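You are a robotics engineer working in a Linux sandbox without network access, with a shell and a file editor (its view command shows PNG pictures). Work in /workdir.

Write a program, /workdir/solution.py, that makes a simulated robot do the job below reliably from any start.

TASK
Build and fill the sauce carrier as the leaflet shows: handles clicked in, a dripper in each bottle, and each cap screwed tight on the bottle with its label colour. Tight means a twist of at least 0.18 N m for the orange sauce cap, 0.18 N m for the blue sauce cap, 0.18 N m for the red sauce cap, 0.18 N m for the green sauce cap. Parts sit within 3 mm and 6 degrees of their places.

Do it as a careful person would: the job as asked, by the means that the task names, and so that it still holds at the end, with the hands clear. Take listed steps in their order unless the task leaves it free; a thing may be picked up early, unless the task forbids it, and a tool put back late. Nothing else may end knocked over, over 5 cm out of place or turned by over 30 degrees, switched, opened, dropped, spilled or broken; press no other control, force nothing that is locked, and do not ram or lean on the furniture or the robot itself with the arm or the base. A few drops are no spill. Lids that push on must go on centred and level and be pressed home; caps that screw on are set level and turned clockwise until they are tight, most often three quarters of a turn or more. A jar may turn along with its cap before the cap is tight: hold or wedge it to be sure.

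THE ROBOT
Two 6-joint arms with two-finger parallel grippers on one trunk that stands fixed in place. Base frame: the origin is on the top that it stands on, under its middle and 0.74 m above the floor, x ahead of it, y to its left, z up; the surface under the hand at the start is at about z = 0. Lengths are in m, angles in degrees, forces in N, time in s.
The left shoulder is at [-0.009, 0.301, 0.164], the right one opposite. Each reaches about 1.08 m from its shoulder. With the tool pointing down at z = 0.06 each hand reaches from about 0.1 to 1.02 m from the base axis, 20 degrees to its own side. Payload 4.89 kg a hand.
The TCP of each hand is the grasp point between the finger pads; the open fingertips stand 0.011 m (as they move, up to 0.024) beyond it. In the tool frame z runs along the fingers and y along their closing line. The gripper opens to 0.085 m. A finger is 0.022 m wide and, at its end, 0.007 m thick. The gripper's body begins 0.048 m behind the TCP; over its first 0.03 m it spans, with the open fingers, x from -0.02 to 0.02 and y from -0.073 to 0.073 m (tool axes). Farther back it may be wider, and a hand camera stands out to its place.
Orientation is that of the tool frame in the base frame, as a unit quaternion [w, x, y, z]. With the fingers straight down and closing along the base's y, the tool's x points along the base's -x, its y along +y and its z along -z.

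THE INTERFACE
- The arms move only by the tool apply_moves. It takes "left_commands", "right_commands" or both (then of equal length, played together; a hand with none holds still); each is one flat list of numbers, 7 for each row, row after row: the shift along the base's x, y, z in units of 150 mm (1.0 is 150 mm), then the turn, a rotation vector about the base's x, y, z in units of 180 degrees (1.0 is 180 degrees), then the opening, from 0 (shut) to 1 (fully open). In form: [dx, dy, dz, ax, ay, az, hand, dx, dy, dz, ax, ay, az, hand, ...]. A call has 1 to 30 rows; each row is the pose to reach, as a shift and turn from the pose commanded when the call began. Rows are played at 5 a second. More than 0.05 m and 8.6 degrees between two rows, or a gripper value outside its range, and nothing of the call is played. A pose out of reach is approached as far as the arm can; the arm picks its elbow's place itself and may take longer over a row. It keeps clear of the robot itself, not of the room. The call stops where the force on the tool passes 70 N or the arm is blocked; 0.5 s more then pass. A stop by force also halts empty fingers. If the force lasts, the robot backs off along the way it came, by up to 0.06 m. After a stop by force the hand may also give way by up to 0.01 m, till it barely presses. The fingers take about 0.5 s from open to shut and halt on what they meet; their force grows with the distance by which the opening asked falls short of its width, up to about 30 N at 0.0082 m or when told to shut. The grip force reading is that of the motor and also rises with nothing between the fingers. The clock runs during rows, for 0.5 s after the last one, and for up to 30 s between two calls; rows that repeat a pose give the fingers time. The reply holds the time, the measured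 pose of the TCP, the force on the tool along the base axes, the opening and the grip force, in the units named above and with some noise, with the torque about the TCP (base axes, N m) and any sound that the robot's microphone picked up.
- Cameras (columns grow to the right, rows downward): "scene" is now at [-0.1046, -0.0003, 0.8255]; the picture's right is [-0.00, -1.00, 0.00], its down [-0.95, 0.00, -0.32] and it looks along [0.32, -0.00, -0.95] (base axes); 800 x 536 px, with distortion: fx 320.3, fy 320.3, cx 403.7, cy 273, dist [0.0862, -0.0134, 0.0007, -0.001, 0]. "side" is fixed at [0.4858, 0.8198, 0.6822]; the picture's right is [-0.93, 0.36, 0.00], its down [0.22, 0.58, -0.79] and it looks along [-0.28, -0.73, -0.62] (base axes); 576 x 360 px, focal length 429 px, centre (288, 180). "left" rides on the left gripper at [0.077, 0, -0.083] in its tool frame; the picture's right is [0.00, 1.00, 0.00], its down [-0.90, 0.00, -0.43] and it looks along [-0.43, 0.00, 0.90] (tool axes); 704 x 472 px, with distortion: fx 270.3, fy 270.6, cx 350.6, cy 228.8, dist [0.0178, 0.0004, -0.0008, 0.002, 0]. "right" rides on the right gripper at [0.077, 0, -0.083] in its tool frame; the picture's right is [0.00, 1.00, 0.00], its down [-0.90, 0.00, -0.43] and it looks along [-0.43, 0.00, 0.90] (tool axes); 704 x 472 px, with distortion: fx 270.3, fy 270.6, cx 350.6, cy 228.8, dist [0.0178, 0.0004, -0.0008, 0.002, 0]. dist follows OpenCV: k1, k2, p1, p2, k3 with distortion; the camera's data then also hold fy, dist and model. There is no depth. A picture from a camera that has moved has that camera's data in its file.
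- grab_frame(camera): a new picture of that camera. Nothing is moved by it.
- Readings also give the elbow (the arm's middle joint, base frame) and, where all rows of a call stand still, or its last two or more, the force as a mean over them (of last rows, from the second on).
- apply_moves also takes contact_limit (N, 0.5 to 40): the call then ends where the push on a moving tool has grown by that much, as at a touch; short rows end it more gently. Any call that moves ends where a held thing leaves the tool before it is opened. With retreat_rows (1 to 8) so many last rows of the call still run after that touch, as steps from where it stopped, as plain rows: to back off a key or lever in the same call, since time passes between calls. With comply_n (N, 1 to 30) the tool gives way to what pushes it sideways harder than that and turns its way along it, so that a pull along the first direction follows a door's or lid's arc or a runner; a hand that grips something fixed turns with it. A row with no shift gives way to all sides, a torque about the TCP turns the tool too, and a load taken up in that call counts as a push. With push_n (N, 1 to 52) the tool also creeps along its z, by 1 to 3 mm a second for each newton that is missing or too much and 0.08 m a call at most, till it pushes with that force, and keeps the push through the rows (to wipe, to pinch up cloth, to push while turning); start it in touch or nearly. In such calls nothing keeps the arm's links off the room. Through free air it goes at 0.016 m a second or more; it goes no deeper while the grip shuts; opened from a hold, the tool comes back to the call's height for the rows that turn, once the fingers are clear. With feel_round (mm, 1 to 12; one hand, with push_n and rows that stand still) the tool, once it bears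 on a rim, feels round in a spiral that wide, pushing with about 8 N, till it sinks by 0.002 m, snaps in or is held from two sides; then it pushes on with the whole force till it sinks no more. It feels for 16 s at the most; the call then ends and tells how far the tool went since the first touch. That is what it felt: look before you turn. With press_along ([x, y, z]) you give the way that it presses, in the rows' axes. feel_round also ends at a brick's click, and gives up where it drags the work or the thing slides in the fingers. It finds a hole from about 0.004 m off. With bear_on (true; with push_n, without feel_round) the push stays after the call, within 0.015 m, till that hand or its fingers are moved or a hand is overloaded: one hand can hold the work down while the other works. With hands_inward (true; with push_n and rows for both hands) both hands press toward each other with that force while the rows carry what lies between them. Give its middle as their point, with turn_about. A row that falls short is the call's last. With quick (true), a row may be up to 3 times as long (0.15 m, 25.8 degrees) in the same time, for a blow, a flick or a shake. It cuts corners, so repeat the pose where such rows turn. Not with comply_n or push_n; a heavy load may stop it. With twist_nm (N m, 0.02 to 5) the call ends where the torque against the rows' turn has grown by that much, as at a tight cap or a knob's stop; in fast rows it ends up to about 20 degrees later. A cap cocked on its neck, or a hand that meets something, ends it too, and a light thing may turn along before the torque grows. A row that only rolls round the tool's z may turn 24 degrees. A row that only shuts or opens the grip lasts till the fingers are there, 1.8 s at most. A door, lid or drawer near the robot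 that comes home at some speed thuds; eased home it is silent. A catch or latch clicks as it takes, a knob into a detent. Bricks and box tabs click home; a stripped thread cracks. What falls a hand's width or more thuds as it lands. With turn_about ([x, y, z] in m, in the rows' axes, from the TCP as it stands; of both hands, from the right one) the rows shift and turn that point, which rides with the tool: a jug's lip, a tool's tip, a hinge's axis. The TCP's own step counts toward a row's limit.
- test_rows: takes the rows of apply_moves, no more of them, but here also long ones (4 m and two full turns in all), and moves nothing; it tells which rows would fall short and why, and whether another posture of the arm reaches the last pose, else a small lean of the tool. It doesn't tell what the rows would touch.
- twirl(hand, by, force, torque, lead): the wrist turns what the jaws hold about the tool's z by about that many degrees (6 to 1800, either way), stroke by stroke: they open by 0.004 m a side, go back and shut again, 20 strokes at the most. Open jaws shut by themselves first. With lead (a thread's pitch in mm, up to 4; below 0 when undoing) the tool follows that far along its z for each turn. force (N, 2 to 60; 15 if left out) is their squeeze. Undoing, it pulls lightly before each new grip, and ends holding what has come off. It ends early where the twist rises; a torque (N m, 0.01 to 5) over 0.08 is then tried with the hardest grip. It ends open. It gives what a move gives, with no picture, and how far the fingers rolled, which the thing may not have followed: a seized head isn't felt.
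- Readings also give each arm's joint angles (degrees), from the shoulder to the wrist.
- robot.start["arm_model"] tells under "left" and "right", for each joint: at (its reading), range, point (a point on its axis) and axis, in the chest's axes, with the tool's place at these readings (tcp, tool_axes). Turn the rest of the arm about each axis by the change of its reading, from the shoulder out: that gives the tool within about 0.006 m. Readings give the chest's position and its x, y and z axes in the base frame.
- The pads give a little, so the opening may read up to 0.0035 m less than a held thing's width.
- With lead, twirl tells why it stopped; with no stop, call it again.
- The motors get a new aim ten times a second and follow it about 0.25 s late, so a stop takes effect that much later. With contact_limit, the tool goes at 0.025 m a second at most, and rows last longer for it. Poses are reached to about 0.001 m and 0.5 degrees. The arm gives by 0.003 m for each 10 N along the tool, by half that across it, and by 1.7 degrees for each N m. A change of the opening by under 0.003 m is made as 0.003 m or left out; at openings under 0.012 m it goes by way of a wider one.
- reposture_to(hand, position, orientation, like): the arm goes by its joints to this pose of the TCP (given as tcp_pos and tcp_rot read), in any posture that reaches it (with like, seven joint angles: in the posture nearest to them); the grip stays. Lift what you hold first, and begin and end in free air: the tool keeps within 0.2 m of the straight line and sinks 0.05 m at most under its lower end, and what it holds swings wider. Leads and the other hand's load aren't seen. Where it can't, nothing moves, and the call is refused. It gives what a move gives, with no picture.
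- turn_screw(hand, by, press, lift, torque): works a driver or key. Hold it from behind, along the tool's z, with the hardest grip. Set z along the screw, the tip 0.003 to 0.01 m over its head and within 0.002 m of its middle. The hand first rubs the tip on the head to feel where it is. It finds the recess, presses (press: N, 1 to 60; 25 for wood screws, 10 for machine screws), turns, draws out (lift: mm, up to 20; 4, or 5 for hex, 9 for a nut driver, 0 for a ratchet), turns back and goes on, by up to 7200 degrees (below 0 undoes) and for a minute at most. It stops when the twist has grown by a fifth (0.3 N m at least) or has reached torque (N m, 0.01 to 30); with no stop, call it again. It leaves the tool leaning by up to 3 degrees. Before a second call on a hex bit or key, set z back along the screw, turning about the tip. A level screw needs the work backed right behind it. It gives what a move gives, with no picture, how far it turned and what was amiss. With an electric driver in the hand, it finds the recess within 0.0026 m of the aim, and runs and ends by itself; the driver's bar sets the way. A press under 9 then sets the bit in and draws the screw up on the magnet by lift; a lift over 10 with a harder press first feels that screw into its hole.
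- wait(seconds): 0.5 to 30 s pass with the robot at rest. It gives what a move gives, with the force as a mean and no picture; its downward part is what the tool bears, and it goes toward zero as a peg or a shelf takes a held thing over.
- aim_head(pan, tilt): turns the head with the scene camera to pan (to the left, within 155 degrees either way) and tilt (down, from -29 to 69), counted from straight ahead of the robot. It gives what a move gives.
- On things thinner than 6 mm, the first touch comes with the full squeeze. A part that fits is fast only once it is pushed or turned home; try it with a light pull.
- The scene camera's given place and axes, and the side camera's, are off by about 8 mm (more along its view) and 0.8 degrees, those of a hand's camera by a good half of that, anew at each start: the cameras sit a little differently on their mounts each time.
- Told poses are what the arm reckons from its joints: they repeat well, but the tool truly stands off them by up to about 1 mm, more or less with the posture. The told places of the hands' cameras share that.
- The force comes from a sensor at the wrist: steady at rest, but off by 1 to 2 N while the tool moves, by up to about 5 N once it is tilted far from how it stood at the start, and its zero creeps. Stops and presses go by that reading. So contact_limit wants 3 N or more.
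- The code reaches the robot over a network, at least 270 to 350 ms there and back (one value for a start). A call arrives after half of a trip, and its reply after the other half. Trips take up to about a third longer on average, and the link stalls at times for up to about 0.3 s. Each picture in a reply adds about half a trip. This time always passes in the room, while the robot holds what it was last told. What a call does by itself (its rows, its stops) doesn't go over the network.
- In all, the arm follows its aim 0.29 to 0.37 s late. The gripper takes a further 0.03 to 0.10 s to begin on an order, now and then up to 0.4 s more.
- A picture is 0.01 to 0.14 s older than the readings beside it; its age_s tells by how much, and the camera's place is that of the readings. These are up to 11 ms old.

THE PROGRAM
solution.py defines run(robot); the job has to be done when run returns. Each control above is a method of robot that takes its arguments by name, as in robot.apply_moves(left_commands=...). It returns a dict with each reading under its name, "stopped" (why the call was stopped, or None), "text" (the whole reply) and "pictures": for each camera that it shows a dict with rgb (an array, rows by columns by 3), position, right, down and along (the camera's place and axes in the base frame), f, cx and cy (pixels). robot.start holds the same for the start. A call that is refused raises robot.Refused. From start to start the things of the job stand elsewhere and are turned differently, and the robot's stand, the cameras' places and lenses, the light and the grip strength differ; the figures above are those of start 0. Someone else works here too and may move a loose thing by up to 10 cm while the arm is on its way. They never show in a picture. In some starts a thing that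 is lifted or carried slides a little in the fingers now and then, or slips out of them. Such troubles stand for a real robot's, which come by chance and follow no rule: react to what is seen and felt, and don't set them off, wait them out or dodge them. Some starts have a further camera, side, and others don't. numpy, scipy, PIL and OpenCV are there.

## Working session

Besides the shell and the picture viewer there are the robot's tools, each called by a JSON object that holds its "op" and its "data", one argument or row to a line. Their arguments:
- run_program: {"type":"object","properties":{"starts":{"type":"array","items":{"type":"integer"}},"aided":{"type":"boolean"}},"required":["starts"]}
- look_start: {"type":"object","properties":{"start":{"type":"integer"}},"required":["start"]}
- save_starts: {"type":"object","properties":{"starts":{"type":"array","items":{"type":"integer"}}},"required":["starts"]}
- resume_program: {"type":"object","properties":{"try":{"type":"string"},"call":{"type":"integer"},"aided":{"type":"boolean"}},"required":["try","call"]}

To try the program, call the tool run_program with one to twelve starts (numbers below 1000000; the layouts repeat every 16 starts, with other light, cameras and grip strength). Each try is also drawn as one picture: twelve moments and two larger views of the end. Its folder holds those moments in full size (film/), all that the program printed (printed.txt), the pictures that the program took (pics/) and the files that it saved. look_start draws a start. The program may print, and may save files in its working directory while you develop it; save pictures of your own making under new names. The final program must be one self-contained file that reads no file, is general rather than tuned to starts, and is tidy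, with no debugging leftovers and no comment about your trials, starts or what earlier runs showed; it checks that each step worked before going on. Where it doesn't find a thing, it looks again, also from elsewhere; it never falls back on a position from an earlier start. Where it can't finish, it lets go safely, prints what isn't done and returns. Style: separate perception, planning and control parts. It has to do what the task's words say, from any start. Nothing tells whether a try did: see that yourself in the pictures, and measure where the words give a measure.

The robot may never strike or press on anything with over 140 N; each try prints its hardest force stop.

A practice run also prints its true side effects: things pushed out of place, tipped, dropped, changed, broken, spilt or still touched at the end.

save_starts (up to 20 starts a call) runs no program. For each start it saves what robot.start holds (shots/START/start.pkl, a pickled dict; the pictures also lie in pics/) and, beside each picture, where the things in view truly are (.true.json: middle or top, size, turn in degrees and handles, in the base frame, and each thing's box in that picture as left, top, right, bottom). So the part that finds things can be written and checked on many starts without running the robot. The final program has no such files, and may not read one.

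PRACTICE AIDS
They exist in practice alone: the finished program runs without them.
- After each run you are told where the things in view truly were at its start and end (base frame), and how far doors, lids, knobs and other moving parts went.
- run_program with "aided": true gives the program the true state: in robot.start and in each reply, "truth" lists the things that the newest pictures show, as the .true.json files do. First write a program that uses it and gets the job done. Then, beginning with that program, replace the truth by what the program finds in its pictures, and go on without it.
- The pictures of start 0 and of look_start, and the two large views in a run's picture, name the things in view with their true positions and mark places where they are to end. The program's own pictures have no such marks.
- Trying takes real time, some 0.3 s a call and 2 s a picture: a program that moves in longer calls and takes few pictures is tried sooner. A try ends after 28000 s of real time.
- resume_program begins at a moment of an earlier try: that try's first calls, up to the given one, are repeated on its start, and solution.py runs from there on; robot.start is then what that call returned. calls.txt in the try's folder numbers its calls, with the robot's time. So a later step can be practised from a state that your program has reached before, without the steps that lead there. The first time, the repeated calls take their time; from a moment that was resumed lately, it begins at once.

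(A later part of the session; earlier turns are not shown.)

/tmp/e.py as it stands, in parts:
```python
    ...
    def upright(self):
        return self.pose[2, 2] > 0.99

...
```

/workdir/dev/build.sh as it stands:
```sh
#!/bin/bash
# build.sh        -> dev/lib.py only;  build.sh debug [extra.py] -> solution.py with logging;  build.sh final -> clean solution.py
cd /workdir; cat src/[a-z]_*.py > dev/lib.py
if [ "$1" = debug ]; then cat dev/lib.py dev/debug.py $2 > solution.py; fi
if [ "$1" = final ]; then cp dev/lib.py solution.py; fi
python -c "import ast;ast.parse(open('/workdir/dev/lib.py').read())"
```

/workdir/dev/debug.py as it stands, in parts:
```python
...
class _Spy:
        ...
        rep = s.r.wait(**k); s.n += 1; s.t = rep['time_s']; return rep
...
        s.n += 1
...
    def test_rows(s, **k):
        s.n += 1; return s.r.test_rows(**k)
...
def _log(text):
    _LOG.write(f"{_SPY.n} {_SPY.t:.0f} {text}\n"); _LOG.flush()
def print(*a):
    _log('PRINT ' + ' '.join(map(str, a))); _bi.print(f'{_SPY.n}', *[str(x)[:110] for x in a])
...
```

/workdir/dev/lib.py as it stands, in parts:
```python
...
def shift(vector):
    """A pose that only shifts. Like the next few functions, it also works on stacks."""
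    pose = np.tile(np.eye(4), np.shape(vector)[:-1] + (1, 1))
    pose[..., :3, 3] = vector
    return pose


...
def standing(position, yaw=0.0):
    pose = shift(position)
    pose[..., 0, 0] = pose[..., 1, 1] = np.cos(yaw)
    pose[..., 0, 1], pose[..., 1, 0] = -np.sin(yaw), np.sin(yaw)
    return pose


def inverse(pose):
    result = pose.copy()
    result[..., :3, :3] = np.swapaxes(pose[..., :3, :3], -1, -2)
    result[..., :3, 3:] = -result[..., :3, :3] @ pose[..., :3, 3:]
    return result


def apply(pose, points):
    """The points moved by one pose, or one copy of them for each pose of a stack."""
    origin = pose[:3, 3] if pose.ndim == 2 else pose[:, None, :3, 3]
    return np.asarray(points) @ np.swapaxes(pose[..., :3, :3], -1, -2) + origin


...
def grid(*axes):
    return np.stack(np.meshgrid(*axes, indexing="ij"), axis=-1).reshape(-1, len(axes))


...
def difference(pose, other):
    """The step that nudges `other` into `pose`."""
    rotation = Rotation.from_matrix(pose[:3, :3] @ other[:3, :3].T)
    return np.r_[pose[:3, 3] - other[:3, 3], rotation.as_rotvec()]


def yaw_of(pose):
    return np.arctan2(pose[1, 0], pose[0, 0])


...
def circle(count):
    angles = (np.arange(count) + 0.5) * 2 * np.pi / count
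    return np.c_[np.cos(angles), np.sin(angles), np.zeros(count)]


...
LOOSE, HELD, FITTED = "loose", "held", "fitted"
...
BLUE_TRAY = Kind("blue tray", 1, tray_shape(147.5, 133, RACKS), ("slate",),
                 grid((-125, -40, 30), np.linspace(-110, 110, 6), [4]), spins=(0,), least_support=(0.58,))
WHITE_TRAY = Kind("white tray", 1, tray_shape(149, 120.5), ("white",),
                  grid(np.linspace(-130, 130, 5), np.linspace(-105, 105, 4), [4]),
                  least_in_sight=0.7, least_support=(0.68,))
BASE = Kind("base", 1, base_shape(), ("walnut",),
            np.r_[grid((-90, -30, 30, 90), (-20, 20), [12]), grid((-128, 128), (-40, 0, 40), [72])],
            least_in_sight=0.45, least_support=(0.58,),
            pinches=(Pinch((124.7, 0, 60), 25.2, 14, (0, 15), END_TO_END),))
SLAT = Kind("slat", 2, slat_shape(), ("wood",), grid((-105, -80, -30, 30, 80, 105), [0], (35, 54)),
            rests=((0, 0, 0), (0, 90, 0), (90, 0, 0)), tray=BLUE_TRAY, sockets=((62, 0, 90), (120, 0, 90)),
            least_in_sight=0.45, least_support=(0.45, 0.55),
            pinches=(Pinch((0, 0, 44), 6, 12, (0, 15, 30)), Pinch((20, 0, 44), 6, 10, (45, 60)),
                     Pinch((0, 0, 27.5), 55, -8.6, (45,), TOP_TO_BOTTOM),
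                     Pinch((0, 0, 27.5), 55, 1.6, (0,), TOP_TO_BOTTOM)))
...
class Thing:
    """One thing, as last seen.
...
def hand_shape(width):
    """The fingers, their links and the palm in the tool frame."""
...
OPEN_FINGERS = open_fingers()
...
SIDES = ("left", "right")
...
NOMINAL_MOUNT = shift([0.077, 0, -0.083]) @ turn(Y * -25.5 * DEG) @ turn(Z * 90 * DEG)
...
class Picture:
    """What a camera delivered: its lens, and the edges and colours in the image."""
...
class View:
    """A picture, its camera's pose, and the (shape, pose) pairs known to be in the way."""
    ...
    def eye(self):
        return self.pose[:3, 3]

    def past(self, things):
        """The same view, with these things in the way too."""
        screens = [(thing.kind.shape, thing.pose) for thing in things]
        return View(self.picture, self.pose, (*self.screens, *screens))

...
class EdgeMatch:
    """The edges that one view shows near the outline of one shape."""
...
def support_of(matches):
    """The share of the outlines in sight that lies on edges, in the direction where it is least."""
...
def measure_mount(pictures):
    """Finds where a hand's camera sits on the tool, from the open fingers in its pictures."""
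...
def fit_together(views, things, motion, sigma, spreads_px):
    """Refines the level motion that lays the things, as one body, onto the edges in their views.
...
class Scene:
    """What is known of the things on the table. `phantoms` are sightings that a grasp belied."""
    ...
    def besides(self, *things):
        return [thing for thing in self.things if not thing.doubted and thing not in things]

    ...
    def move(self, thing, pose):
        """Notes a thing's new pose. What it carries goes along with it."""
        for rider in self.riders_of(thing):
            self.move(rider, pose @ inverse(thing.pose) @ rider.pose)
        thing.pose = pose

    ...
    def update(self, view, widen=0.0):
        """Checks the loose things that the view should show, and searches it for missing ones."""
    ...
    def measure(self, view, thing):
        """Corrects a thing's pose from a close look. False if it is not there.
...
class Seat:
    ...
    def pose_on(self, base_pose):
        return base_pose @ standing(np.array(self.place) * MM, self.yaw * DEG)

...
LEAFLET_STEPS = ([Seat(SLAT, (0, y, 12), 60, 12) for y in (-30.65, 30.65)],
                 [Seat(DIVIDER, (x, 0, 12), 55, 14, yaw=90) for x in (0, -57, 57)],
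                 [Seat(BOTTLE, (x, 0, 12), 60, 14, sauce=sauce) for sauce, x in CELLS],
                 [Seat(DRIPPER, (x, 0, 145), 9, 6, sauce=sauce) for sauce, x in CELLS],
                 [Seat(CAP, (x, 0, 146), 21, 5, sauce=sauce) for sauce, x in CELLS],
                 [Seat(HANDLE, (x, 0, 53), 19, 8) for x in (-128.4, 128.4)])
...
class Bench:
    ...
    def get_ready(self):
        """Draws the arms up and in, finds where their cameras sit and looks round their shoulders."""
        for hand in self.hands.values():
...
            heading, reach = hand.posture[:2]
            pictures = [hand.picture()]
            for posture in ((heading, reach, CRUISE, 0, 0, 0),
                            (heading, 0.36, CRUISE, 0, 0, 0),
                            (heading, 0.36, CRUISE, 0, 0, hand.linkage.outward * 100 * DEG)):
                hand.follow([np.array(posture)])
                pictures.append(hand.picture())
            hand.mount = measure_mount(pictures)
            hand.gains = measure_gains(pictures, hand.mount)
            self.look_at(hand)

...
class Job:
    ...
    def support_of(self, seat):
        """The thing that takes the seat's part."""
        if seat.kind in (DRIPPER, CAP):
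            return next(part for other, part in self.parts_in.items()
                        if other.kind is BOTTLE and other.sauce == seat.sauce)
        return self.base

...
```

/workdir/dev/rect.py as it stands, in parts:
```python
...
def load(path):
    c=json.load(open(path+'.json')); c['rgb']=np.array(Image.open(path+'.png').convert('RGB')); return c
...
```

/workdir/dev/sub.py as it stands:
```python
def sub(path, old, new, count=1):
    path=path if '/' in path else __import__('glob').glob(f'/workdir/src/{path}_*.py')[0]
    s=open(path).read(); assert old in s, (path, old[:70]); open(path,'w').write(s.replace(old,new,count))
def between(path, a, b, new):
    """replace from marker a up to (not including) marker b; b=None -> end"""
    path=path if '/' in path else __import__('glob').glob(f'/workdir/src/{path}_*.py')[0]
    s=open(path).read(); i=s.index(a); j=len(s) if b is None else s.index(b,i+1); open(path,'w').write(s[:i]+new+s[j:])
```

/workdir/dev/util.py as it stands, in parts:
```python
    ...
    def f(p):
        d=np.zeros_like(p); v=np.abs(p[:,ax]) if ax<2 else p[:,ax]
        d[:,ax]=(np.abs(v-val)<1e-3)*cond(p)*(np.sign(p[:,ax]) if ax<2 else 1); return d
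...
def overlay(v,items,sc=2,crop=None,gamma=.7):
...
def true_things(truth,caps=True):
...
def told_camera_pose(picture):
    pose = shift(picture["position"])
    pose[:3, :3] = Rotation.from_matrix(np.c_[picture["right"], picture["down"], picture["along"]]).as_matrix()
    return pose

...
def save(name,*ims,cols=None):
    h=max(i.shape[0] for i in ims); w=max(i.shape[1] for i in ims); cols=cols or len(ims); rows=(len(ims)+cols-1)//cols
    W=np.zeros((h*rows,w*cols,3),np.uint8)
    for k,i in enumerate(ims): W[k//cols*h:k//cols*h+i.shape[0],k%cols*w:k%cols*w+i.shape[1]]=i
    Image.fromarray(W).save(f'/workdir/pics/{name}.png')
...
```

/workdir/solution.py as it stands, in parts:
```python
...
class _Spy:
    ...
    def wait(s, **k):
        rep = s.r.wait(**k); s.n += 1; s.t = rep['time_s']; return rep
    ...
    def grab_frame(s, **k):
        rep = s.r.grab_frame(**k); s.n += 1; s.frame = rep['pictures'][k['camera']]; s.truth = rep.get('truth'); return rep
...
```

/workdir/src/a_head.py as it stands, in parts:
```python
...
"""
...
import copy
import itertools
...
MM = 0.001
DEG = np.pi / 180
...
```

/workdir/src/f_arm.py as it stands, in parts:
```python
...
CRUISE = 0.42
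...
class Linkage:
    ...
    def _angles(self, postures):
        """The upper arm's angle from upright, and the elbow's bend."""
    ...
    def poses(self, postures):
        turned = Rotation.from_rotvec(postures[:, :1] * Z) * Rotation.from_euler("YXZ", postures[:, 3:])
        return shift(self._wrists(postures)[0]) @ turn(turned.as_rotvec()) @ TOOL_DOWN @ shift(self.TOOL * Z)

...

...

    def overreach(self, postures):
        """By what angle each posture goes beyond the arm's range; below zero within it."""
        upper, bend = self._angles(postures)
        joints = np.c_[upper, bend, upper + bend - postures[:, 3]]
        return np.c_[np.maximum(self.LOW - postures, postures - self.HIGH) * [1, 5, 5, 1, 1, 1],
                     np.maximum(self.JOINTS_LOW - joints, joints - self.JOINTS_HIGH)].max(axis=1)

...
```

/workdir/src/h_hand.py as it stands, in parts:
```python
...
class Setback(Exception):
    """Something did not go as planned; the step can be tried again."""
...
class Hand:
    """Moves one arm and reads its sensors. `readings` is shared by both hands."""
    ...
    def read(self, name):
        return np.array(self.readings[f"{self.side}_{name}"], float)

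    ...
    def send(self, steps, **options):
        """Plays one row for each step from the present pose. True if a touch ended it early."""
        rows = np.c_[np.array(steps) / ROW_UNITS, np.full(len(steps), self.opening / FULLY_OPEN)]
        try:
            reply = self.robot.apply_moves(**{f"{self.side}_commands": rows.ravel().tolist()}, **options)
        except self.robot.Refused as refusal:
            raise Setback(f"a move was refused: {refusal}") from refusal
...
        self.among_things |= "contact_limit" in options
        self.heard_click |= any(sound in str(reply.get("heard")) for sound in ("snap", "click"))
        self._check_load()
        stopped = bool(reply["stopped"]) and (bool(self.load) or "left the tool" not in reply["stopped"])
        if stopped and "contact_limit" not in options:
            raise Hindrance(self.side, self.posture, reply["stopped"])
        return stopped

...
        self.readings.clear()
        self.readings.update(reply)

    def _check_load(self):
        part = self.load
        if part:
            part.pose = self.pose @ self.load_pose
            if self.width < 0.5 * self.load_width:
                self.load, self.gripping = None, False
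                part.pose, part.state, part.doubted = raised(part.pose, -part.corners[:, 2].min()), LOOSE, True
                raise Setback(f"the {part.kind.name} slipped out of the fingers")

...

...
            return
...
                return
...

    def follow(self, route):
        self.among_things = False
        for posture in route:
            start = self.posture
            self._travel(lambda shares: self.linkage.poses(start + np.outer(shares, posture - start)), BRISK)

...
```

```bash
cd /workdir; grep -c "reposture" src/h_hand.py; cd dev; python - <<'E'
from sub import *
import re
if 'reposture' not in open('/workdir/src/h_hand.py').read():
    sub('f','''    def overreach(self, postures):''','''    def joint_angles(self, posture):
        """What the joints read, in degrees, in a posture with the tool upright."""
        upper, bend = self._angles(posture)
        heading, spin = self.outward * posture[[0, 5]]
        return np.array([-heading, upper, 0, bend, upper + bend, np.pi / 2, spin]) / DEG

    def overreach(self, postures):''')
    sub('h','''        self.readings.clear()
        self.readings.update(reply)
        self.among_things |=''','''        self._take_readings(reply)
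        self.among_things |=''')
    sub('h','''    def _check_load(self):''','''    def _take_readings(self, reply):
        self.readings.clear()
        self.readings.update(reply)

    def _check_load(self):''')
    sub('h','''    def follow(self, route):''','''    def unfold(self):
        """Brings an arm that is bent another way than its linkage, as back over its shoulder, into that way."""
        joints = self.read("joint angles")
        if np.abs(joints - self.linkage.joint_angles(self.posture)).max() < 25:
            return
        for share, reach in grid((0.6, 0.8, 1), (0.36, 0.25)):
            posture = np.array([-self.linkage.outward * share * joints[0] * DEG, reach, CRUISE, 0, 0, 0])
            pose = self.linkage.poses(posture[None])[0]
            with contextlib.suppress(self.robot.Refused):
                self._take_readings(self.robot.reposture_to(
                    hand=self.side, position=pose[:3, 3].tolist(), like=self.linkage.joint_angles(posture).tolist(),
                    orientation=np.roll(Rotation.from_matrix(pose[:3, :3]).as_quat(), 1).tolist()))
                return
        raise Setback(f"the {self.side} arm can't be unfolded")

    def follow(self, route):''')
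    sub('i','''        for hand in self.hands.values():
            heading, reach = hand.posture[:2]''','''        for hand in self.hands.values():
            hand.unfold()
            heading, reach = hand.posture[:2]''')
    sub('a','import copy','import contextlib\nimport copy')
    sub('/workdir/dev/debug.py','''    def test_rows(s, **k):''','''    def reposture_to(s, **k):
        s.n += 1
        try: rep = s.r.reposture_to(**k)
        except s.Refused as e: _log(f'reposture refused {k} {e}'); raise
        s.t = rep['time_s']; _log(f"reposture {k} {rep['text'][:900]}"); return rep
    def test_rows(s, **k):''')
E
cd ..; dev/build.sh debug; cd dev; cat > tmp.py <<'E'
from util import *
for s in sorted(int(p.split('/')[-2]) for p in glob.glob('/workdir/shots/*/start.pkl')):
    d=pickle.load(open(f'/workdir/shots/{s}/start.pkl','rb'))
    class R: start=d
    print(s,[round(np.abs(h.read('joint angles')-h.linkage.joint_angles(h.posture)).max(),1) for h in (Hand(R,d,a) for a in SIDES)],end='; ')
E
python tmp.py | sed 's/np.float64//g'
```

```text
0
0 [(0.1), (0.1)]; 1 [(0.1), (0.1)]; 2 [(0.1), (0.0)]; 3 [(0.1), (0.1)]; 4 [(0.1), (0.1)]; 5 [(0.1), (0.1)]; 6 [(0.1), (0.1)]; 7 [(0.1), (0.1)]; 8 [(0.1), (0.0)]; 9 [(0.1), (0.1)]; 10 [(0.1), (0.1)]; 11 [(0.1), (0.1)]; 12 [(0.1), (0.1)]; 13 [(0.1), (0.1)]; 14 [(0.1), (0.1)]; 15 [(0.1), (0.1)]; 16 [(0.1), (0.1)]; 18 [(0.1), (0.1)]; 20 [(0.1), (0.0)]; 22 [(0.1), (0.1)]; 36 [(0.2), (0.1)]; 52 [(0.1), (0.1)]; 108 [(0.1), (0.1)]; 131 [(0.2), (0.1)]; 133 [(0.1), (0.1)]; 134 [(214.9), (0.1)]; 1000 [(0.1), (0.1)]; 1001 [(0.0), (0.1)]; 1002 [(0.2), (0.1)]; 1003 [(0.0), (0.0)]; 50004 [(0.1), (0.1)]; 999988 [(0.1), (0.0)]; 
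```

```bash
cd /workdir; cat > dev/probe.py <<'E'
import pickle
def run(robot):
    out = {}
    r = robot.wait(seconds=0.5)
    out['readings'] = {k: v for k, v in r.items() if k != 'pictures'}
    for cam in ('left', 'right', 'scene', 'side'):
        try: rep = robot.grab_frame(camera=cam)
        except Exception as e: continue
        out[cam] = (rep['pictures'][cam], rep.get('truth'))
    pickle.dump(out, open('probe.pkl', 'wb'))
    print(r['left_tcp_pos'], r['left_tcp_rot'], r['left_width'], r['right_tcp_pos'])
    for t in out['left'][1] or []:
        if 'slat' in t['name'] or 'base' in t['name']: print({k: v for k, v in t.items() if k != 'box'})
E
cp dev/probe.py solution.py
```

```text
(no output)
```

{"op": "resume_program", "data": {
  "try": "036_start133",
  "call": 57,
  "aided": true
}}

```text
start 133: the program ran to its end; ended at 132 s after 5 calls; force stops 0; side effects: carrier slat1 is still touched; picture: runs/040_start133/film.png
truly, at the start (base frame, m): sauce carrier base middle [0.32, 0.119, 0.036], turned -20.0 degrees; notched side slat middle [0.455, 0.45, 0.032], turned -90.0 degrees; notched side slat middle [0.397, 0.45, 0.032], turned -90.0 degrees; divider middle [0.335, 0.538, 0.032], turned -90.0 degrees; divider middle [0.335, 0.45, 0.032], turned -90.0 degrees; divider middle [0.335, 0.362, 0.032], turned -90.0 degrees; comeback sauce bottle middle [0.3, -0.21, 0.075], turned -90.0 degrees; white dripper middle [0.44, -0.06, 0.015], turned -90.0 degrees; ranch sauce bottle middle [0.44, -0.21, 0.075], turned -90.0 degrees; white dripper middle [0.37, -0.06, 0.015], turned -90.0 degrees; hot pepper sauce bottle middle [0.095, -0.091, 0.071], turned 65.0 degrees; white dripper middle [0.3, -0.06, 0.015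], turned -90.0 degrees; green tomato sauce bottle middle [0.37, -0.21, 0.075], turned -90.0 degrees; white dripper middle [0.23, -0.06, 0.015], turned -90.0 degrees; wire carrier handle middle [0.255, 0.51, 0.041], turned 0.0 degrees; wire carrier handle middle [0.255, 0.39, 0.041], turned 0.0 degrees
truly, at the end (base frame, m): sauce carrier base middle [0.32, 0.116, 0.036], turned -20.0 degrees; notched side slat middle [0.309, 0.088, 0.04], turned 159.0 degrees; notched side slat middle [0.33, 0.144, 0.121], turned 159.0 degrees; divider middle [0.335, 0.538, 0.032], turned -90.0 degrees; divider middle [0.335, 0.45, 0.032], turned -90.0 degrees; divider middle [0.335, 0.362, 0.032], turned -90.0 degrees; comeback sauce bottle middle [0.3, -0.21, 0.075], turned -90.0 degrees; white dripper middle [0.44, -0.06, 0.015], turned -90.0 degrees; ranch sauce bottle middle [0.44, -0.21, 0.075], turned -90.0 degrees; white dripper middle [0.37, -0.06, 0.015], turned -90.0 degrees; hot pepper sauce bottle middle [0.095, -0.091, 0.071], turned 65.0 degrees; white dripper middle [0.3, -0.06, 0.015], turned -90.0 degrees; green tomato sauce bottle middle [0.37, -0.21, 0.075], turned -90.0 degrees; white dripper middle [0.23, -0.06, 0.015], turned -90.0 degrees; wire carrier handle middle [0.255, 0.51, 0.041], turned 0.0 degrees; wire carrier handle middle [0.255, 0.39, 0.041], turned 0.0 degrees
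[0.3296, 0.1439, 0.1492] [0.002, 0.18, 0.984, 0.001] 0.006 [-0.1843, -0.7153, 0.342]
{'name': 'sauce carrier base', 'centre': [0.32, 0.116, 0.036], 'size': [0.274, 0.096, 0.072], 'yaw': -20.0, 'tilt': 0, 'foot_top_z': [0.0, 0.072]}
{'name': 'notched side slat', 'centre': [0.309, 0.088, 0.04], 'size': [0.236, 0.006, 0.055], 'yaw': 159.0, 'tilt': 0, 'foot_top_z': [0.012, 0.067]}
{'name': 'notched side slat', 'centre': [0.33, 0.144, 0.121], 'size': [0.236, 0.006, 0.055], 'yaw': 159.0, 'tilt': 0, 'foot_top_z': [0.093, 0.149]}
```

```bash
cd /workdir; ls runs | tail -5; ls runs/040_start133 runs/040_start133/pics; sed -n 55,135p runs/036_start133/calls.txt | awk '{printf "%s:%s:%s ", $1,$2,substr($4,1,1)}'
```

```text
036_start137
036_start138
036_start140
036_start143
040_start133
runs/040_start133:
calls.txt
film
film.png
pics
printed.txt
probe.pkl
solution.py

runs/040_start133/pics:
075_left.json
075_left.png
077_left.json
077_left.png
079_right.json
079_right.png
080_scene.json
080_scene.png
081_side.json
081_side.png
55:123.3:a 56:127.4:a 57:127.9:g 58:130.1:a 59:131.9:a 60:133.0:a 61:134.2:a 62:135.3:a 63:142.3:a 64:143.7:a 65:145.0:a 66:152.0:a 67:153.3:a 68:154.7:a 69:155.8:a 70:157.0:a 71:158.2:a 72:159.3:a 73:166.3:a 74:167.6:a 75:169.0:a 76:170.2:a 77:171.3:a 78:172.4:a 79:173.6:a 80:174.8:a 81:181.7:a 82:183.7:a 83:185.1:a 84:186.4:a 85:187.6:a 86:188.8:a 87:189.9:a 88:191.1:a 89:192.2:a 90:199.2:a 91:200.5:a 92:202.3:a 93:202.8:g 94:204.9:a 95:206.7:a 96:207.8:a 97:209.0:a 98:210.1:a 99:211.3:a 100:218.3:a 101:221.6:a 102:223.0:a 103:224.3:a 104:225.5:a 105:226.6:a 106:227.8:a 107:228.9:a 108:235.9:a 109:237.2:a 110:238.6:a 111:239.8:a 112:245.8:a 113:247.2:a 114:248.6:a 115:249.7:a 116:255.3:a 117:256.6:a 118:258.0:a 119:259.1:a 120:260.3:a 121:264.4:a 122:265.8:a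 123:267.1:a 124:268.3:a 125:269.4:a 126:270.6:a 127:275.0:a 128:276.4:a 129:277.7:a 130:283.2:a 131:284.6:a 132:286.5:a 133:287.0:g 134:289.2:a 135:291.1:a 
```

```bash
cd /workdir; cat src/d_vision.py
```

```text
# ======================================================================================
# Perception: pictures, and fitting a shape's edges to them
# ======================================================================================

NOMINAL_MOUNT = shift([0.077, 0, -0.083]) @ turn(Y * -25.5 * DEG) @ turn(Z * 90 * DEG)

PAD_TINT = (0.11, 0.125)

# Ranges of hue (degrees), saturation and brightness (relative to the picture's).
COLOUR_RANGES = {
    "walnut": ((-25, 30), (0.10, 0.62), (0.2, 0.95)),
    "slate": ((130, 260), (0.02, 0.42), (0.5, 1.6)),
    "white": ((0, 360), (0, 0.32), (0.72, 9)),
    "wood": ((18, 44), (0.25, 0.9), (0.45, 1.7)),
    "orange": ((15, 38), (0.2, 0.92), (0.5, 9)),
    "red": ((-15, 21), (0.4, 1), (0.35, 9)),
    "green": ((43, 165), (0.16, 1), (0.3, 9)),
    "blue": ((200, 245), (0.3, 1), (0.25, 9)),
}


def sample(image, pixels, method=cv2.INTER_LINEAR):
    """Reads an image at any array of (column, row) positions; outside it reads zero."""
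    count = pixels[..., 0].size
    padded = np.zeros((count // 1024 + 1, 1024, 2), np.float32)
    padded.reshape(-1, 2)[:count] = pixels.reshape(-1, 2)
    values = cv2.remap(image, padded, None, method).reshape(padded.size // 2, -1)
    return values[:count].reshape(pixels.shape[:-1] + image.shape[2:])


def trust_in(contrast):
    return contrast ** 2 / (contrast ** 2 + 0.04 ** 2)


class Picture:
    """What a camera delivered: its lens, and the edges and colours in the image."""

    def __init__(self, frame, gains=(1, 1, 1)):
        self.focal = np.array([frame["f"], frame.get("fy", frame["f"])])
        self.centre = np.array([frame["cx"], frame["cy"]])
        self.distortion = np.asarray(frame.get("dist", np.zeros(5)), float)
        self.rgb = cv2.GaussianBlur(np.float32(np.multiply(frame["rgb"], gains)), (0, 0), 0.7)
        self.size = np.array(self.rgb.shape[1::-1])
        self.slopes = [cv2.Scharr(self.rgb, -1, *order, scale=1 / 32) for order in ((1, 0), (0, 1))]
        self.level = cv2.GaussianBlur(self.rgb.mean(axis=2), (0, 0), 4) + 40

    def pixels_of(self, local):
        """Projects points that are given in the camera's frame."""
        depth = np.maximum(local[..., 2], 0.005)
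        x, y = local[..., 0] / depth, local[..., 1] / depth
        k1, k2, p1, p2, _ = self.distortion
        r2 = np.minimum(x * x + y * y, 3.5)
        scale = 1 + k1 * r2 + k2 * r2 * r2 + np.clip(2 * p1 * y + 2 * p2 * x, -0.1, 0.1)
        return np.stack([x * scale + p2 * r2, y * scale + p1 * r2], -1) * self.focal + self.centre

    def edge_strength(self, pixels, normals):
        """The change of colour per pixel across and along the given edges."""
        dx, dy = (sample(slope, pixels, cv2.INTER_CUBIC) for slope in self.slopes)
        nx, ny = normals[..., :1], normals[..., 1:]
        return length(dx * nx + dy * ny), length(dy * nx - dx * ny)

    def edges(self):
        """The pixels on edges, with the edges' directions and how far they are trusted."""
        dx, dy = self.slopes
        xx, xy, yy = (np.einsum("ijk,ijk->ij", *pair) for pair in ((dx, dx), (dx, dy), (dy, dy)))
        contrast = np.sqrt(np.hypot(xx - yy, 2 * xy)) / self.level
        strong = contrast > 0.015
        pixels = np.argwhere(strong)[:, ::-1]
        angles = 0.5 * np.arctan2(2 * xy[strong], (xx - yy)[strong])
        across = np.c_[np.cos(angles), np.sin(angles)]
        peak = contrast[strong] >= np.maximum(sample(contrast, pixels + across),
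                                              sample(contrast, pixels - across))
        return pixels[peak], angles[peak] + np.pi / 2, trust_in(contrast[strong][peak])

    @cached_property
    def nearness(self):
        """How near an edge lies, by coarseness (0 to 3), direction (0 to 7), row and column."""
        pixels, angles, trust = self.edges()
        maps = np.zeros((4, 8, *self.size[::-1]), np.uint8)
        for index in range(8):
            lines = np.zeros(self.size[::-1], np.float32)
            apart = np.abs(wrapped(2 * angles - index * np.pi / 4)) / 2
            lines[pixels[:, 1], pixels[:, 0]] = trust * np.clip(2 - apart / (15 * DEG), 0, 1)
            fine = cv2.convertScaleAbs(cv2.GaussianBlur(lines, (0, 0), 1.6), alpha=4 * 255)
            for coarseness, size in enumerate((1, 3, 7, 15)):
                maps[coarseness, index] = cv2.dilate(fine, np.ones((size, size), np.uint8))
        return maps

    def rough_support(self, points, tangents, poses_in_camera, coarseness=0):
        """How well edges back up each outline point (columns) in each of many poses (rows)."""
        pixels = self.pixels_of(apply(poses_in_camera, points))
        along = self.pixels_of(apply(poses_in_camera, points + MM * tangents)) - pixels
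        direction = np.round(np.arctan2(along[..., 1], along[..., 0]) * 8 / np.pi).astype(int) % 8
        column, row = np.moveaxis(np.clip(np.round(pixels), 0, self.size - 1).astype(int), -1, 0)
        return self.nearness[coarseness, direction, row, column] / 255, pixels

    @cached_property
    def colour_masks(self):
        hue, saturation, value = cv2.split(cv2.cvtColor(self.rgb, cv2.COLOR_RGB2HSV))
        value /= np.percentile(value[::4, ::4], 70)
        return {name: ((hue - h0) % 360 <= h1 - h0) & (s0 <= saturation) & (saturation <= s1)
                & (v0 <= value) & (value <= v1)
                for name, ((h0, h1), (s0, s1), (v0, v1)) in COLOUR_RANGES.items()}

    def has_colour(self, colours, pixels):
        mask = np.any([self.colour_masks[colour] for colour in colours], axis=0)
        return sample(mask.astype(np.uint8), pixels, cv2.INTER_NEAREST) > 0


@dataclass
class View:
    """A picture, its camera's pose, and the (shape, pose) pairs known to be in the way."""
    picture: Picture
    pose: np.ndarray
    screens: tuple = ()

    @property
    def eye(self):
        return self.pose[:3, 3]

    def past(self, things):
        """The same view, with these things in the way too."""
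        screens = [(thing.kind.shape, thing.pose) for thing in things]
        return View(self.picture, self.pose, (*self.screens, *screens))

    def project(self, points):
        return self.picture.pixels_of(apply(inverse(self.pose), points))

    def shows(self, points, border=3):
        """Which points lie inside the picture and behind none of its screens."""
        pixels = self.project(points)
        seen = np.all((pixels >= border) & (pixels < self.picture.size - border), axis=-1)
        seen &= (points - self.eye) @ self.pose[:3, 2] > 0.02
        short_of_points = points + 2.5 * MM * unit(self.eye - points)
        for shape, pose in self.screens:
            back = inverse(pose)
            seen[seen] = ~shape.hides(apply(back, self.eye), apply(back, short_of_points[seen]), MM)
        return seen

    @cached_property
    def open_pixels(self):
        """A map of the pixels that no screen covers, for quick tests. Flat screens don't count."""
        mask = np.ones(self.picture.size[::-1], np.uint8)
        for shape, pose in self.screens:
            for corners in (apply(pose, solid.corners) for solid in shape.solids):
                if corners[:, 2].max() > 0.025 and ((corners - self.eye) @ self.pose[:3, 2]).max() > 0:
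                    pixels = np.clip(self.project(corners), -2e4, 2e4).astype(np.int32)
                    cv2.fillConvexPoly(mask, cv2.convexHull(pixels), 0)
        return mask

    def share(self, values, pixels, least=0.6):
        """The mean of each row's values at open pixels; it fades as fewer than `least` are open."""
        seen = sample(self.open_pixels, pixels, cv2.INTER_NEAREST)
        return (values * seen).mean(axis=-1) / np.maximum(seen.mean(axis=-1), least)


class EdgeMatch:
    """The edges that one view shows near the outline of one shape."""

    STEP = 0.5

    def __init__(self, view, shape, pose, spread_px):
        points, tangents = shape.outline(apply(inverse(pose), view.eye))
        seen = view.shows(apply(pose, points))
        self.picture, self.points, self.spread = view.picture, points[seen], spread_px
        self.in_sight = seen.mean()
        self.pixels = view.project(apply(pose, self.points))
        along = view.project(apply(pose, self.points + tangents[seen] * shape.spacing)) - self.pixels
        self.weights = np.minimum(length(along) / 3, 1)
        self.normals = unit(along[:, ::-1] * [-1, 1])
        reach = np.ceil(2.5 * spread_px) + 1
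        steps = np.arange(-reach, reach + self.STEP, self.STEP)
        probes = self.pixels[:, None] + steps[:, None] * self.normals[:, None]
        across, beside = view.picture.edge_strength(probes, self.normals[:, None])
        before, here, after = across[:, :-2], across[:, 1:-1], across[:, 2:]
        peak = (here > before) & (here >= after) & (here > 2 * beside[:, 1:-1])
        bend = np.where(peak, before - 2 * here + after, -1)
        self.offsets = steps[1:-1] + peak * self.STEP * 0.5 * (before - after) / bend
        self.trust = trust_in(peak * here / sample(view.picture.level, self.pixels)[:, None])

    def moved(self, pose_in_camera):
        """How far each outline point moves across its edge if the shape has this pose."""
        pixels = self.picture.pixels_of(apply(pose_in_camera, self.points))
        return np.sum((pixels - self.pixels) * self.normals, axis=1)

    def pull(self, moved=0.0):
        """For each point: how far the likely edge lies off, and how well it is supported."""
        gaps = self.offsets - np.reshape(moved, (-1, 1))
        likelihood = self.trust * np.exp(-0.5 * (gaps / self.spread) ** 2)
        sharp = likelihood ** 2
        return (sharp * gaps).sum(axis=1) / (sharp.sum(axis=1) + 1e-12), likelihood.max(axis=1)

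    @property
    def mean_support(self):
        return self.weights @ self.pull()[1] / (self.weights.sum() + 1)

    @property
    def support(self):
        return support_of([self])


def support_of(matches):
    """The share of the outlines in sight that lies on edges, in the direction where it is least."""
    whole, backed = np.eye(2), np.zeros((2, 2))
    for match in matches:
        weighted = match.normals.T * match.weights
        whole += weighted @ match.normals
        backed += weighted * match.pull()[1] @ match.normals
    return np.linalg.eigvals(np.linalg.solve(whole, backed)).real.min()


def fit_edges(pairs, poses_in_camera, sigmas, spreads_px=(4, 2, 1.2, 0.8)):
    """Finds the parameters that lay the shapes' outlines onto the edges in their views.

    `pairs` lists (view, shape); `poses_in_camera(parameters)` gives a pose for each pair;
    `sigmas` tells how far each parameter is expected to stray from zero.
    """
    sigmas = np.asarray(sigmas, float)
    free = np.diag(sigmas)[sigmas > 0]
    state = np.zeros(len(free))
    for spread in spreads_px:
        matches = [EdgeMatch(view, shape, view.pose @ pose, spread)
                   for (view, shape), pose in zip(pairs, poses_in_camera(state @ free))]
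        probes = [poses_in_camera(state @ free + 0.01 * direction) for direction in free]
        slopes = [np.stack([match.moved(probe[index]) / 0.01 for probe in probes], axis=1)
                  for index, match in enumerate(matches)]
        step = np.zeros(len(free))
        for _ in range(6):
            normal, gradient = np.eye(len(free)), -(state + step)
            for match, slope in zip(matches, slopes):
                gaps, support = match.pull(slope @ step)
                weights = match.weights * support / (support + 0.3)
                normal += slope.T @ (slope * weights[:, None])
                gradient += slope.T @ (gaps * weights)
            step += np.linalg.solve(normal, gradient)
        state += step
    return state @ free


def measure_mount(pictures):
    """Finds where a hand's camera sits on the tool, from the open fingers in its pictures."""
    offsets = grid(np.arange(-12, 12.1, 1.2), np.arange(-12, 12.1, 1.2), np.arange(-24, 24.1, 2))
    mounts = NOMINAL_MOUNT @ shift(offsets * MM)
    sketch = OPEN_FINGERS.points[::2], OPEN_FINGERS.tangents[::2]
    support = sum(picture.rough_support(*sketch, inverse(mounts))[0].mean(axis=1) for picture in pictures)
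    pairs = [(View(picture, np.eye(4)), OPEN_FINGERS) for picture in pictures]
    fits = []
    for rough in mounts[np.argsort(-support)[:5]]:
        step = fit_edges(pairs, lambda step: [inverse(nudged(rough, step))] * len(pairs),
                         [2 * MM] * 3 + [0.5 * DEG] * 3)
        fits.append(nudged(rough, step))
    return max(fits, key=lambda fit: sum(EdgeMatch(*pair, inverse(fit), 1).mean_support for pair in pairs))


def tint_of(view, points):
    """The logarithms of red over green and of green over blue at these points."""
    levels = np.log(sample(view.picture.rgb, view.project(points)) + 10)
    return np.median(-np.diff(levels, axis=1), axis=0)


def measure_gains(pictures, mount):
    """The gains of red, green and blue that take out the colour cast which the open fingers show."""
    pads = grid(np.linspace(-8, 8, 5), (-42.6, 42.6), np.linspace(-21, 7, 8)) * MM
    cast = np.mean([tint_of(View(picture, mount), pads) for picture in pictures], axis=0) - PAD_TINT
    return np.exp([-cast[0], 0, cast[1]]) ** 0.8
```

View /workdir/runs/040_start133/pics/075_left.png

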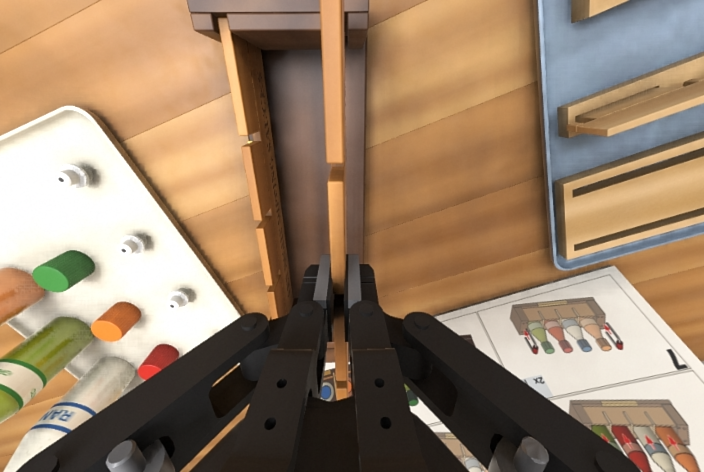

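```bash
cd /workdir; dev/build.sh; cd dev; cat > t_133.py <<'E'
from util import *
import sys
d=pickle.load(open('/workdir/shots/133/start.pkl','rb'))
M=measure_mount([Picture(d['pictures']['left'])]); print('mount',difference(M,NOMINAL_MOUNT)/U)
p=pickle.load(open(f'/workdir/runs/{sys.argv[1]}_start133/probe.pkl','rb'))
class R: start=d
h=Hand(R,p['readings'],'left'); h.mount=M
print('told',difference(inverse(h.pose)@told_camera_pose(p['left'][0]),NOMINAL_MOUNT)/U)
view=View(Picture(p['left'][0]),h.pose@M,((hand_shape(h.width),h.pose),))
T=[t for t in true_things(p['left'][1],False) if t.kind in (BASE,SLAT)]
base,s1,s2=T; base.pose=standing([.32,.116,0],-20.6*DEG)
s1.pose=LEAFLET_STEPS[0][0].pose_on(base.pose); s1.carrier=base; s1.state=FITTED; s2.state=HELD
P0=base.pose
for dx in np.arange(-9,9.1,1.5):
    sc=Scene(); sc.things=T; sc.move(base,P0@shift(X*dx*MM))
    views=[view.past(sc.besides(m)) for m in (base,s1)]
    sup=support_of([EdgeMatch(v,t.kind.shape,t.pose,1.2) for v,t in zip(views,(base,s1))])
    ok=sc.measure(view,base); print(dx,round(sup,2),ok,(difference(inverse(P0)@base.pose,np.eye(4))/U)[[0,1,5]])
sc.move(base,P0)
a=overlay(view.past([s2]),[(BASE.shape,base.pose),(SLAT.shape,s1.pose)],3,(160,0,420,200))
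save('a',a)
E
python t_133.py 040
```

```text
mount [  2.6    6.48 -12.37   0.12   0.08   0.55]
told [-2.2   0.02  0.93  0.12  0.11 -0.09]
-9.0 0.18 True [-7.29 -1.78 -0.75]
-7.5 0.33 True [-0.79 -2.01 -0.61]
-6.0 0.08 True [-0.79 -2.01 -0.61]
-4.5 0.12 True [-0.79 -2.02 -0.59]
-3.0 0.16 True [-0.79 -2.02 -0.6 ]
-1.5 0.45 True [-0.8  -2.03 -0.59]
0.0 0.38 True [-0.79 -2.03 -0.6 ]
1.5 0.11 True [-0.79 -2.03 -0.6 ]
3.0 0.14 True [-0.79 -2.03 -0.6 ]
4.5 0.18 True [-0.8  -2.02 -0.59]
6.0 0.17 False [6. 0. 0.]
7.5 0.2 False [7.5 0.  0. ]
9.0 0.1 False [9. 0. 0.]
```

View /workdir/pics/a.png

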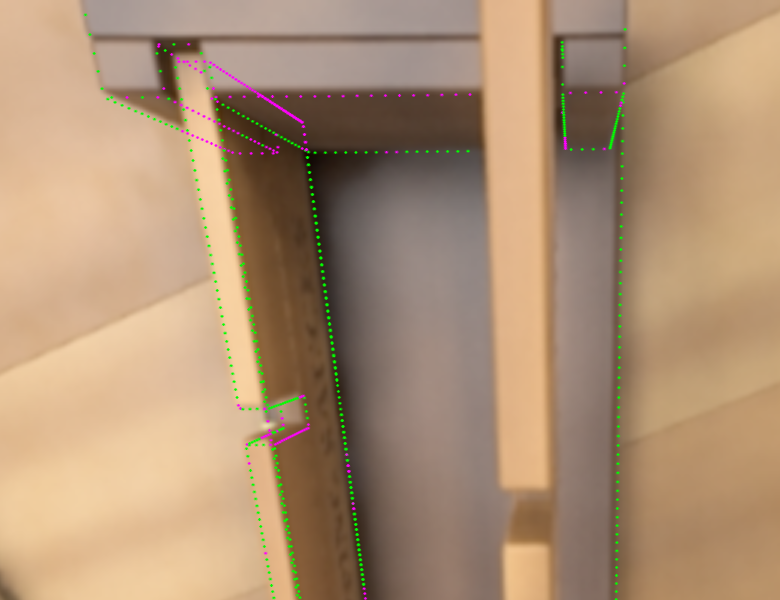

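```bash
cd /workdir; cp dev/probe.py solution.py
```

```text
(no output)
```

{"op": "resume_program", "data": {
  "try": "036_start131",
  "call": 72,
  "aided": true
}}

```text
start 131: the program ran to its end; ended at 176 s after 5 calls; force stops 0; side effects: none; picture: runs/041_start131/film.png
truly, at the start (base frame, m): sauce carrier base middle [0.332, 0.142, 0.036], turned -84.0 degrees; notched side slat middle [0.455, 0.45, 0.032], turned -90.0 degrees; notched side slat middle [0.397, 0.45, 0.032], turned -90.0 degrees; divider middle [0.335, 0.538, 0.032], turned -90.0 degrees; divider middle [0.335, 0.45, 0.032], turned -90.0 degrees; divider middle [0.335, 0.362, 0.032], turned -90.0 degrees; comeback sauce bottle middle [0.3, -0.21, 0.075], turned -90.0 degrees; white dripper middle [0.44, -0.06, 0.015], turned -90.0 degrees; ranch sauce bottle middle [0.44, -0.21, 0.075], turned -90.0 degrees; white dripper middle [0.37, -0.06, 0.015], turned -90.0 degrees; hot pepper sauce bottle middle [0.091, -0.132, 0.071], turned 27.0 degrees; white dripper middle [0.3, -0.06, 0.015], turned -90.0 degrees; green tomato sauce bottle middle [0.37, -0.21, 0.075], turned -90.0 degrees; white dripper middle [0.23, -0.06, 0.015], turned -90.0 degrees; wire carrier handle middle [0.255, 0.51, 0.041], turned 0.0 degrees; wire carrier handle middle [0.255, 0.39, 0.041], turned 0.0 degrees
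truly, at the end (base frame, m): sauce carrier base middle [0.332, 0.142, 0.036], turned -84.0 degrees; notched side slat middle [0.302, 0.138, 0.04], turned -84.0 degrees; notched side slat middle [0.372, 0.45, 0.019], turned -90.0 degrees; divider middle [0.335, 0.538, 0.032], turned -90.0 degrees; divider middle [0.335, 0.45, 0.032], turned -90.0 degrees; divider middle [0.335, 0.362, 0.032], turned -90.0 degrees; comeback sauce bottle middle [0.3, -0.21, 0.075], turned -90.0 degrees; white dripper middle [0.44, -0.06, 0.015], turned -90.0 degrees; ranch sauce bottle middle [0.44, -0.21, 0.075], turned -90.0 degrees; white dripper middle [0.37, -0.06, 0.015], turned -90.0 degrees; hot pepper sauce bottle middle [0.091, -0.132, 0.071], turned 27.0 degrees; white dripper middle [0.3, -0.06, 0.015], turned -90.0 degrees; green tomato sauce bottle middle [0.37, -0.21, 0.075], turned -90.0 degrees; white dripper middle [0.23, -0.06, 0.015], turned -90.0 degrees; wire carrier handle middle [0.255, 0.51, 0.041], turned 0.0 degrees; wire carrier handle middle [0.255, 0.39, 0.041], turned 0.0 degrees
[0.372, 0.4514, 0.119] [-0.001, 1.0, 0.0, -0.002] 0.0 [-0.1849, -0.716, 0.3423]
{'name': 'sauce carrier base', 'centre': [0.332, 0.142, 0.036], 'size': [0.274, 0.096, 0.072], 'yaw': -84.0, 'tilt': 0, 'foot_top_z': [0.0, 0.072]}
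{'name': 'notched side slat', 'centre': [0.302, 0.138, 0.04], 'size': [0.236, 0.006, 0.055], 'yaw': -84.0, 'tilt': 0, 'foot_top_z': [0.012, 0.067]}
{'name': 'notched side slat', 'centre': [0.372, 0.45, 0.019], 'size': [0.236, 0.006, 0.055], 'yaw': -90.0, 'tilt': 90, 'foot_top_z': [0.016, 0.022]}
```

```bash
cd /workdir; ls runs/041_start131/pics
```

```text
094_left.json
094_left.png
096_left.json
096_left.png
097_right.json
097_right.png
098_scene.json
098_scene.png
099_side.json
099_side.png
```

View /workdir/runs/041_start131/pics/094_left.png

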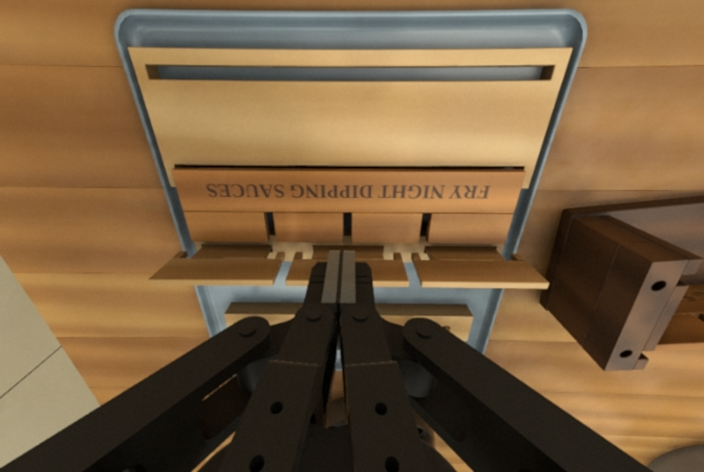

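```bash
cd /workdir; cd dev; cat > tmp.py <<'E'
from util import *
d=pickle.load(open('/workdir/shots/133/start.pkl','rb'))
M=measure_mount([Picture(d['pictures']['left'])]); print('mount',difference(M,NOMINAL_MOUNT)/U)
p=pickle.load(open(f'/workdir/runs/040_start133/probe.pkl','rb'))
class R: start=d
h=Hand(R,p['readings'],'left'); h.mount=M
pic=Picture(p['left'][0])
view=View(pic,h.pose@M,((hand_shape(h.width),h.pose),))
T=true_things(p['left'][1],False)
S=[t for t in T if t.kind is SLAT]; B=[t for t in T if t.kind is BASE][0]
B.pose=standing([.32,.116,0],-20.5*DEG); S[0].pose=LEAFLET_STEPS[0][0].pose_on(B.pose)
S[1].pose=standing(np.r_[h.pose[:2,3],.0935],yaw_of(h.pose))
print('tool yaw',yaw_of(h.pose)/DEG,h.pose[:3,3],h.pose[:3,2])
T+=[Thing(BLUE_TRAY,shift([.335,.45,0])),Thing(WHITE_TRAY,shift([.335,-.135,0]))]
for t in T:
    v=view.past([o for o in T if o is not t])
    m=EdgeMatch(v,t.kind.shape,t.pose,1)
    if m.in_sight<.15: continue
    sup,mo=max((fit_together([v],[t],shift(o),4*MM,(2.5,1.4,.8)) for o in np.r_[[0*Z],circle(4)*3*MM]),key=lambda f:f[0])
    e=difference(mo@t.pose,t.pose)
    print(t.kind.name,round(m.in_sight,2),round(sup,2),'at',apply(inverse(h.pose),t.middle)*1000,'err tool xy',(e[:3]@h.pose[:3,:3])[:2]*1000,'yaw',round(e[5]/DEG,2))
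a=overlay(View(Picture(d['pictures']['left']),M),[(OPEN_FINGERS,np.eye(4))],2,(0,200,704,472))
save('a',a)
E
python tmp.py
```

```text
mount [  2.6    6.48 -12.37   0.12   0.08   0.55]
tool yaw 159.26707978188273 [0.33 0.14 0.15] [ 0.  0. -1.]
base 0.26 0.76 at [ -0.49 -29.8  113.12] err tool xy [0.85 0.1 ] yaw 0.0
slat 0.73 0.48 at [ -0.63 -60.44 109.54] err tool xy [ 0.78 -1.2 ] yaw -0.46
slat 0.41 0.56 at [ 0.1  -0.08 28.2 ] err tool xy [-0.62 -0.  ] yaw -0.25
divider 0.59 0.55 at [ 72.58 205.57 117.49] err tool xy [-0.89 -0.22] yaw -0.29
bottle 0.19 0.36 at [ -97.34 -341.66   73.63] err tool xy [-0.56 -8.28] yaw 0.0
dripper 1.0 0.37 at [-109.49 -176.75  134.12] err tool xy [4.42 5.79] yaw 0.0
dripper 1.0 0.44 at [ -44.02 -201.53  133.82] err tool xy [ 0.55 -3.36] yaw 0.0
bottle 0.2 0.77 at [-162.8  -316.88   73.93] err tool xy [-1.83 -7.58] yaw 0.0
dripper 1.0 0.4 at [  21.45 -226.31  133.52] err tool xy [ 1.13 -3.13] yaw 0.0
blue tray 0.31 0.67 at [103.81 287.82 138.6 ] err tool xy [-1.67 -2.43] yaw -0.4
white tray 0.3 0.88 at [-103.27 -259.31  142.87] err tool xy [ 0.57 -2.79] yaw -0.25
```

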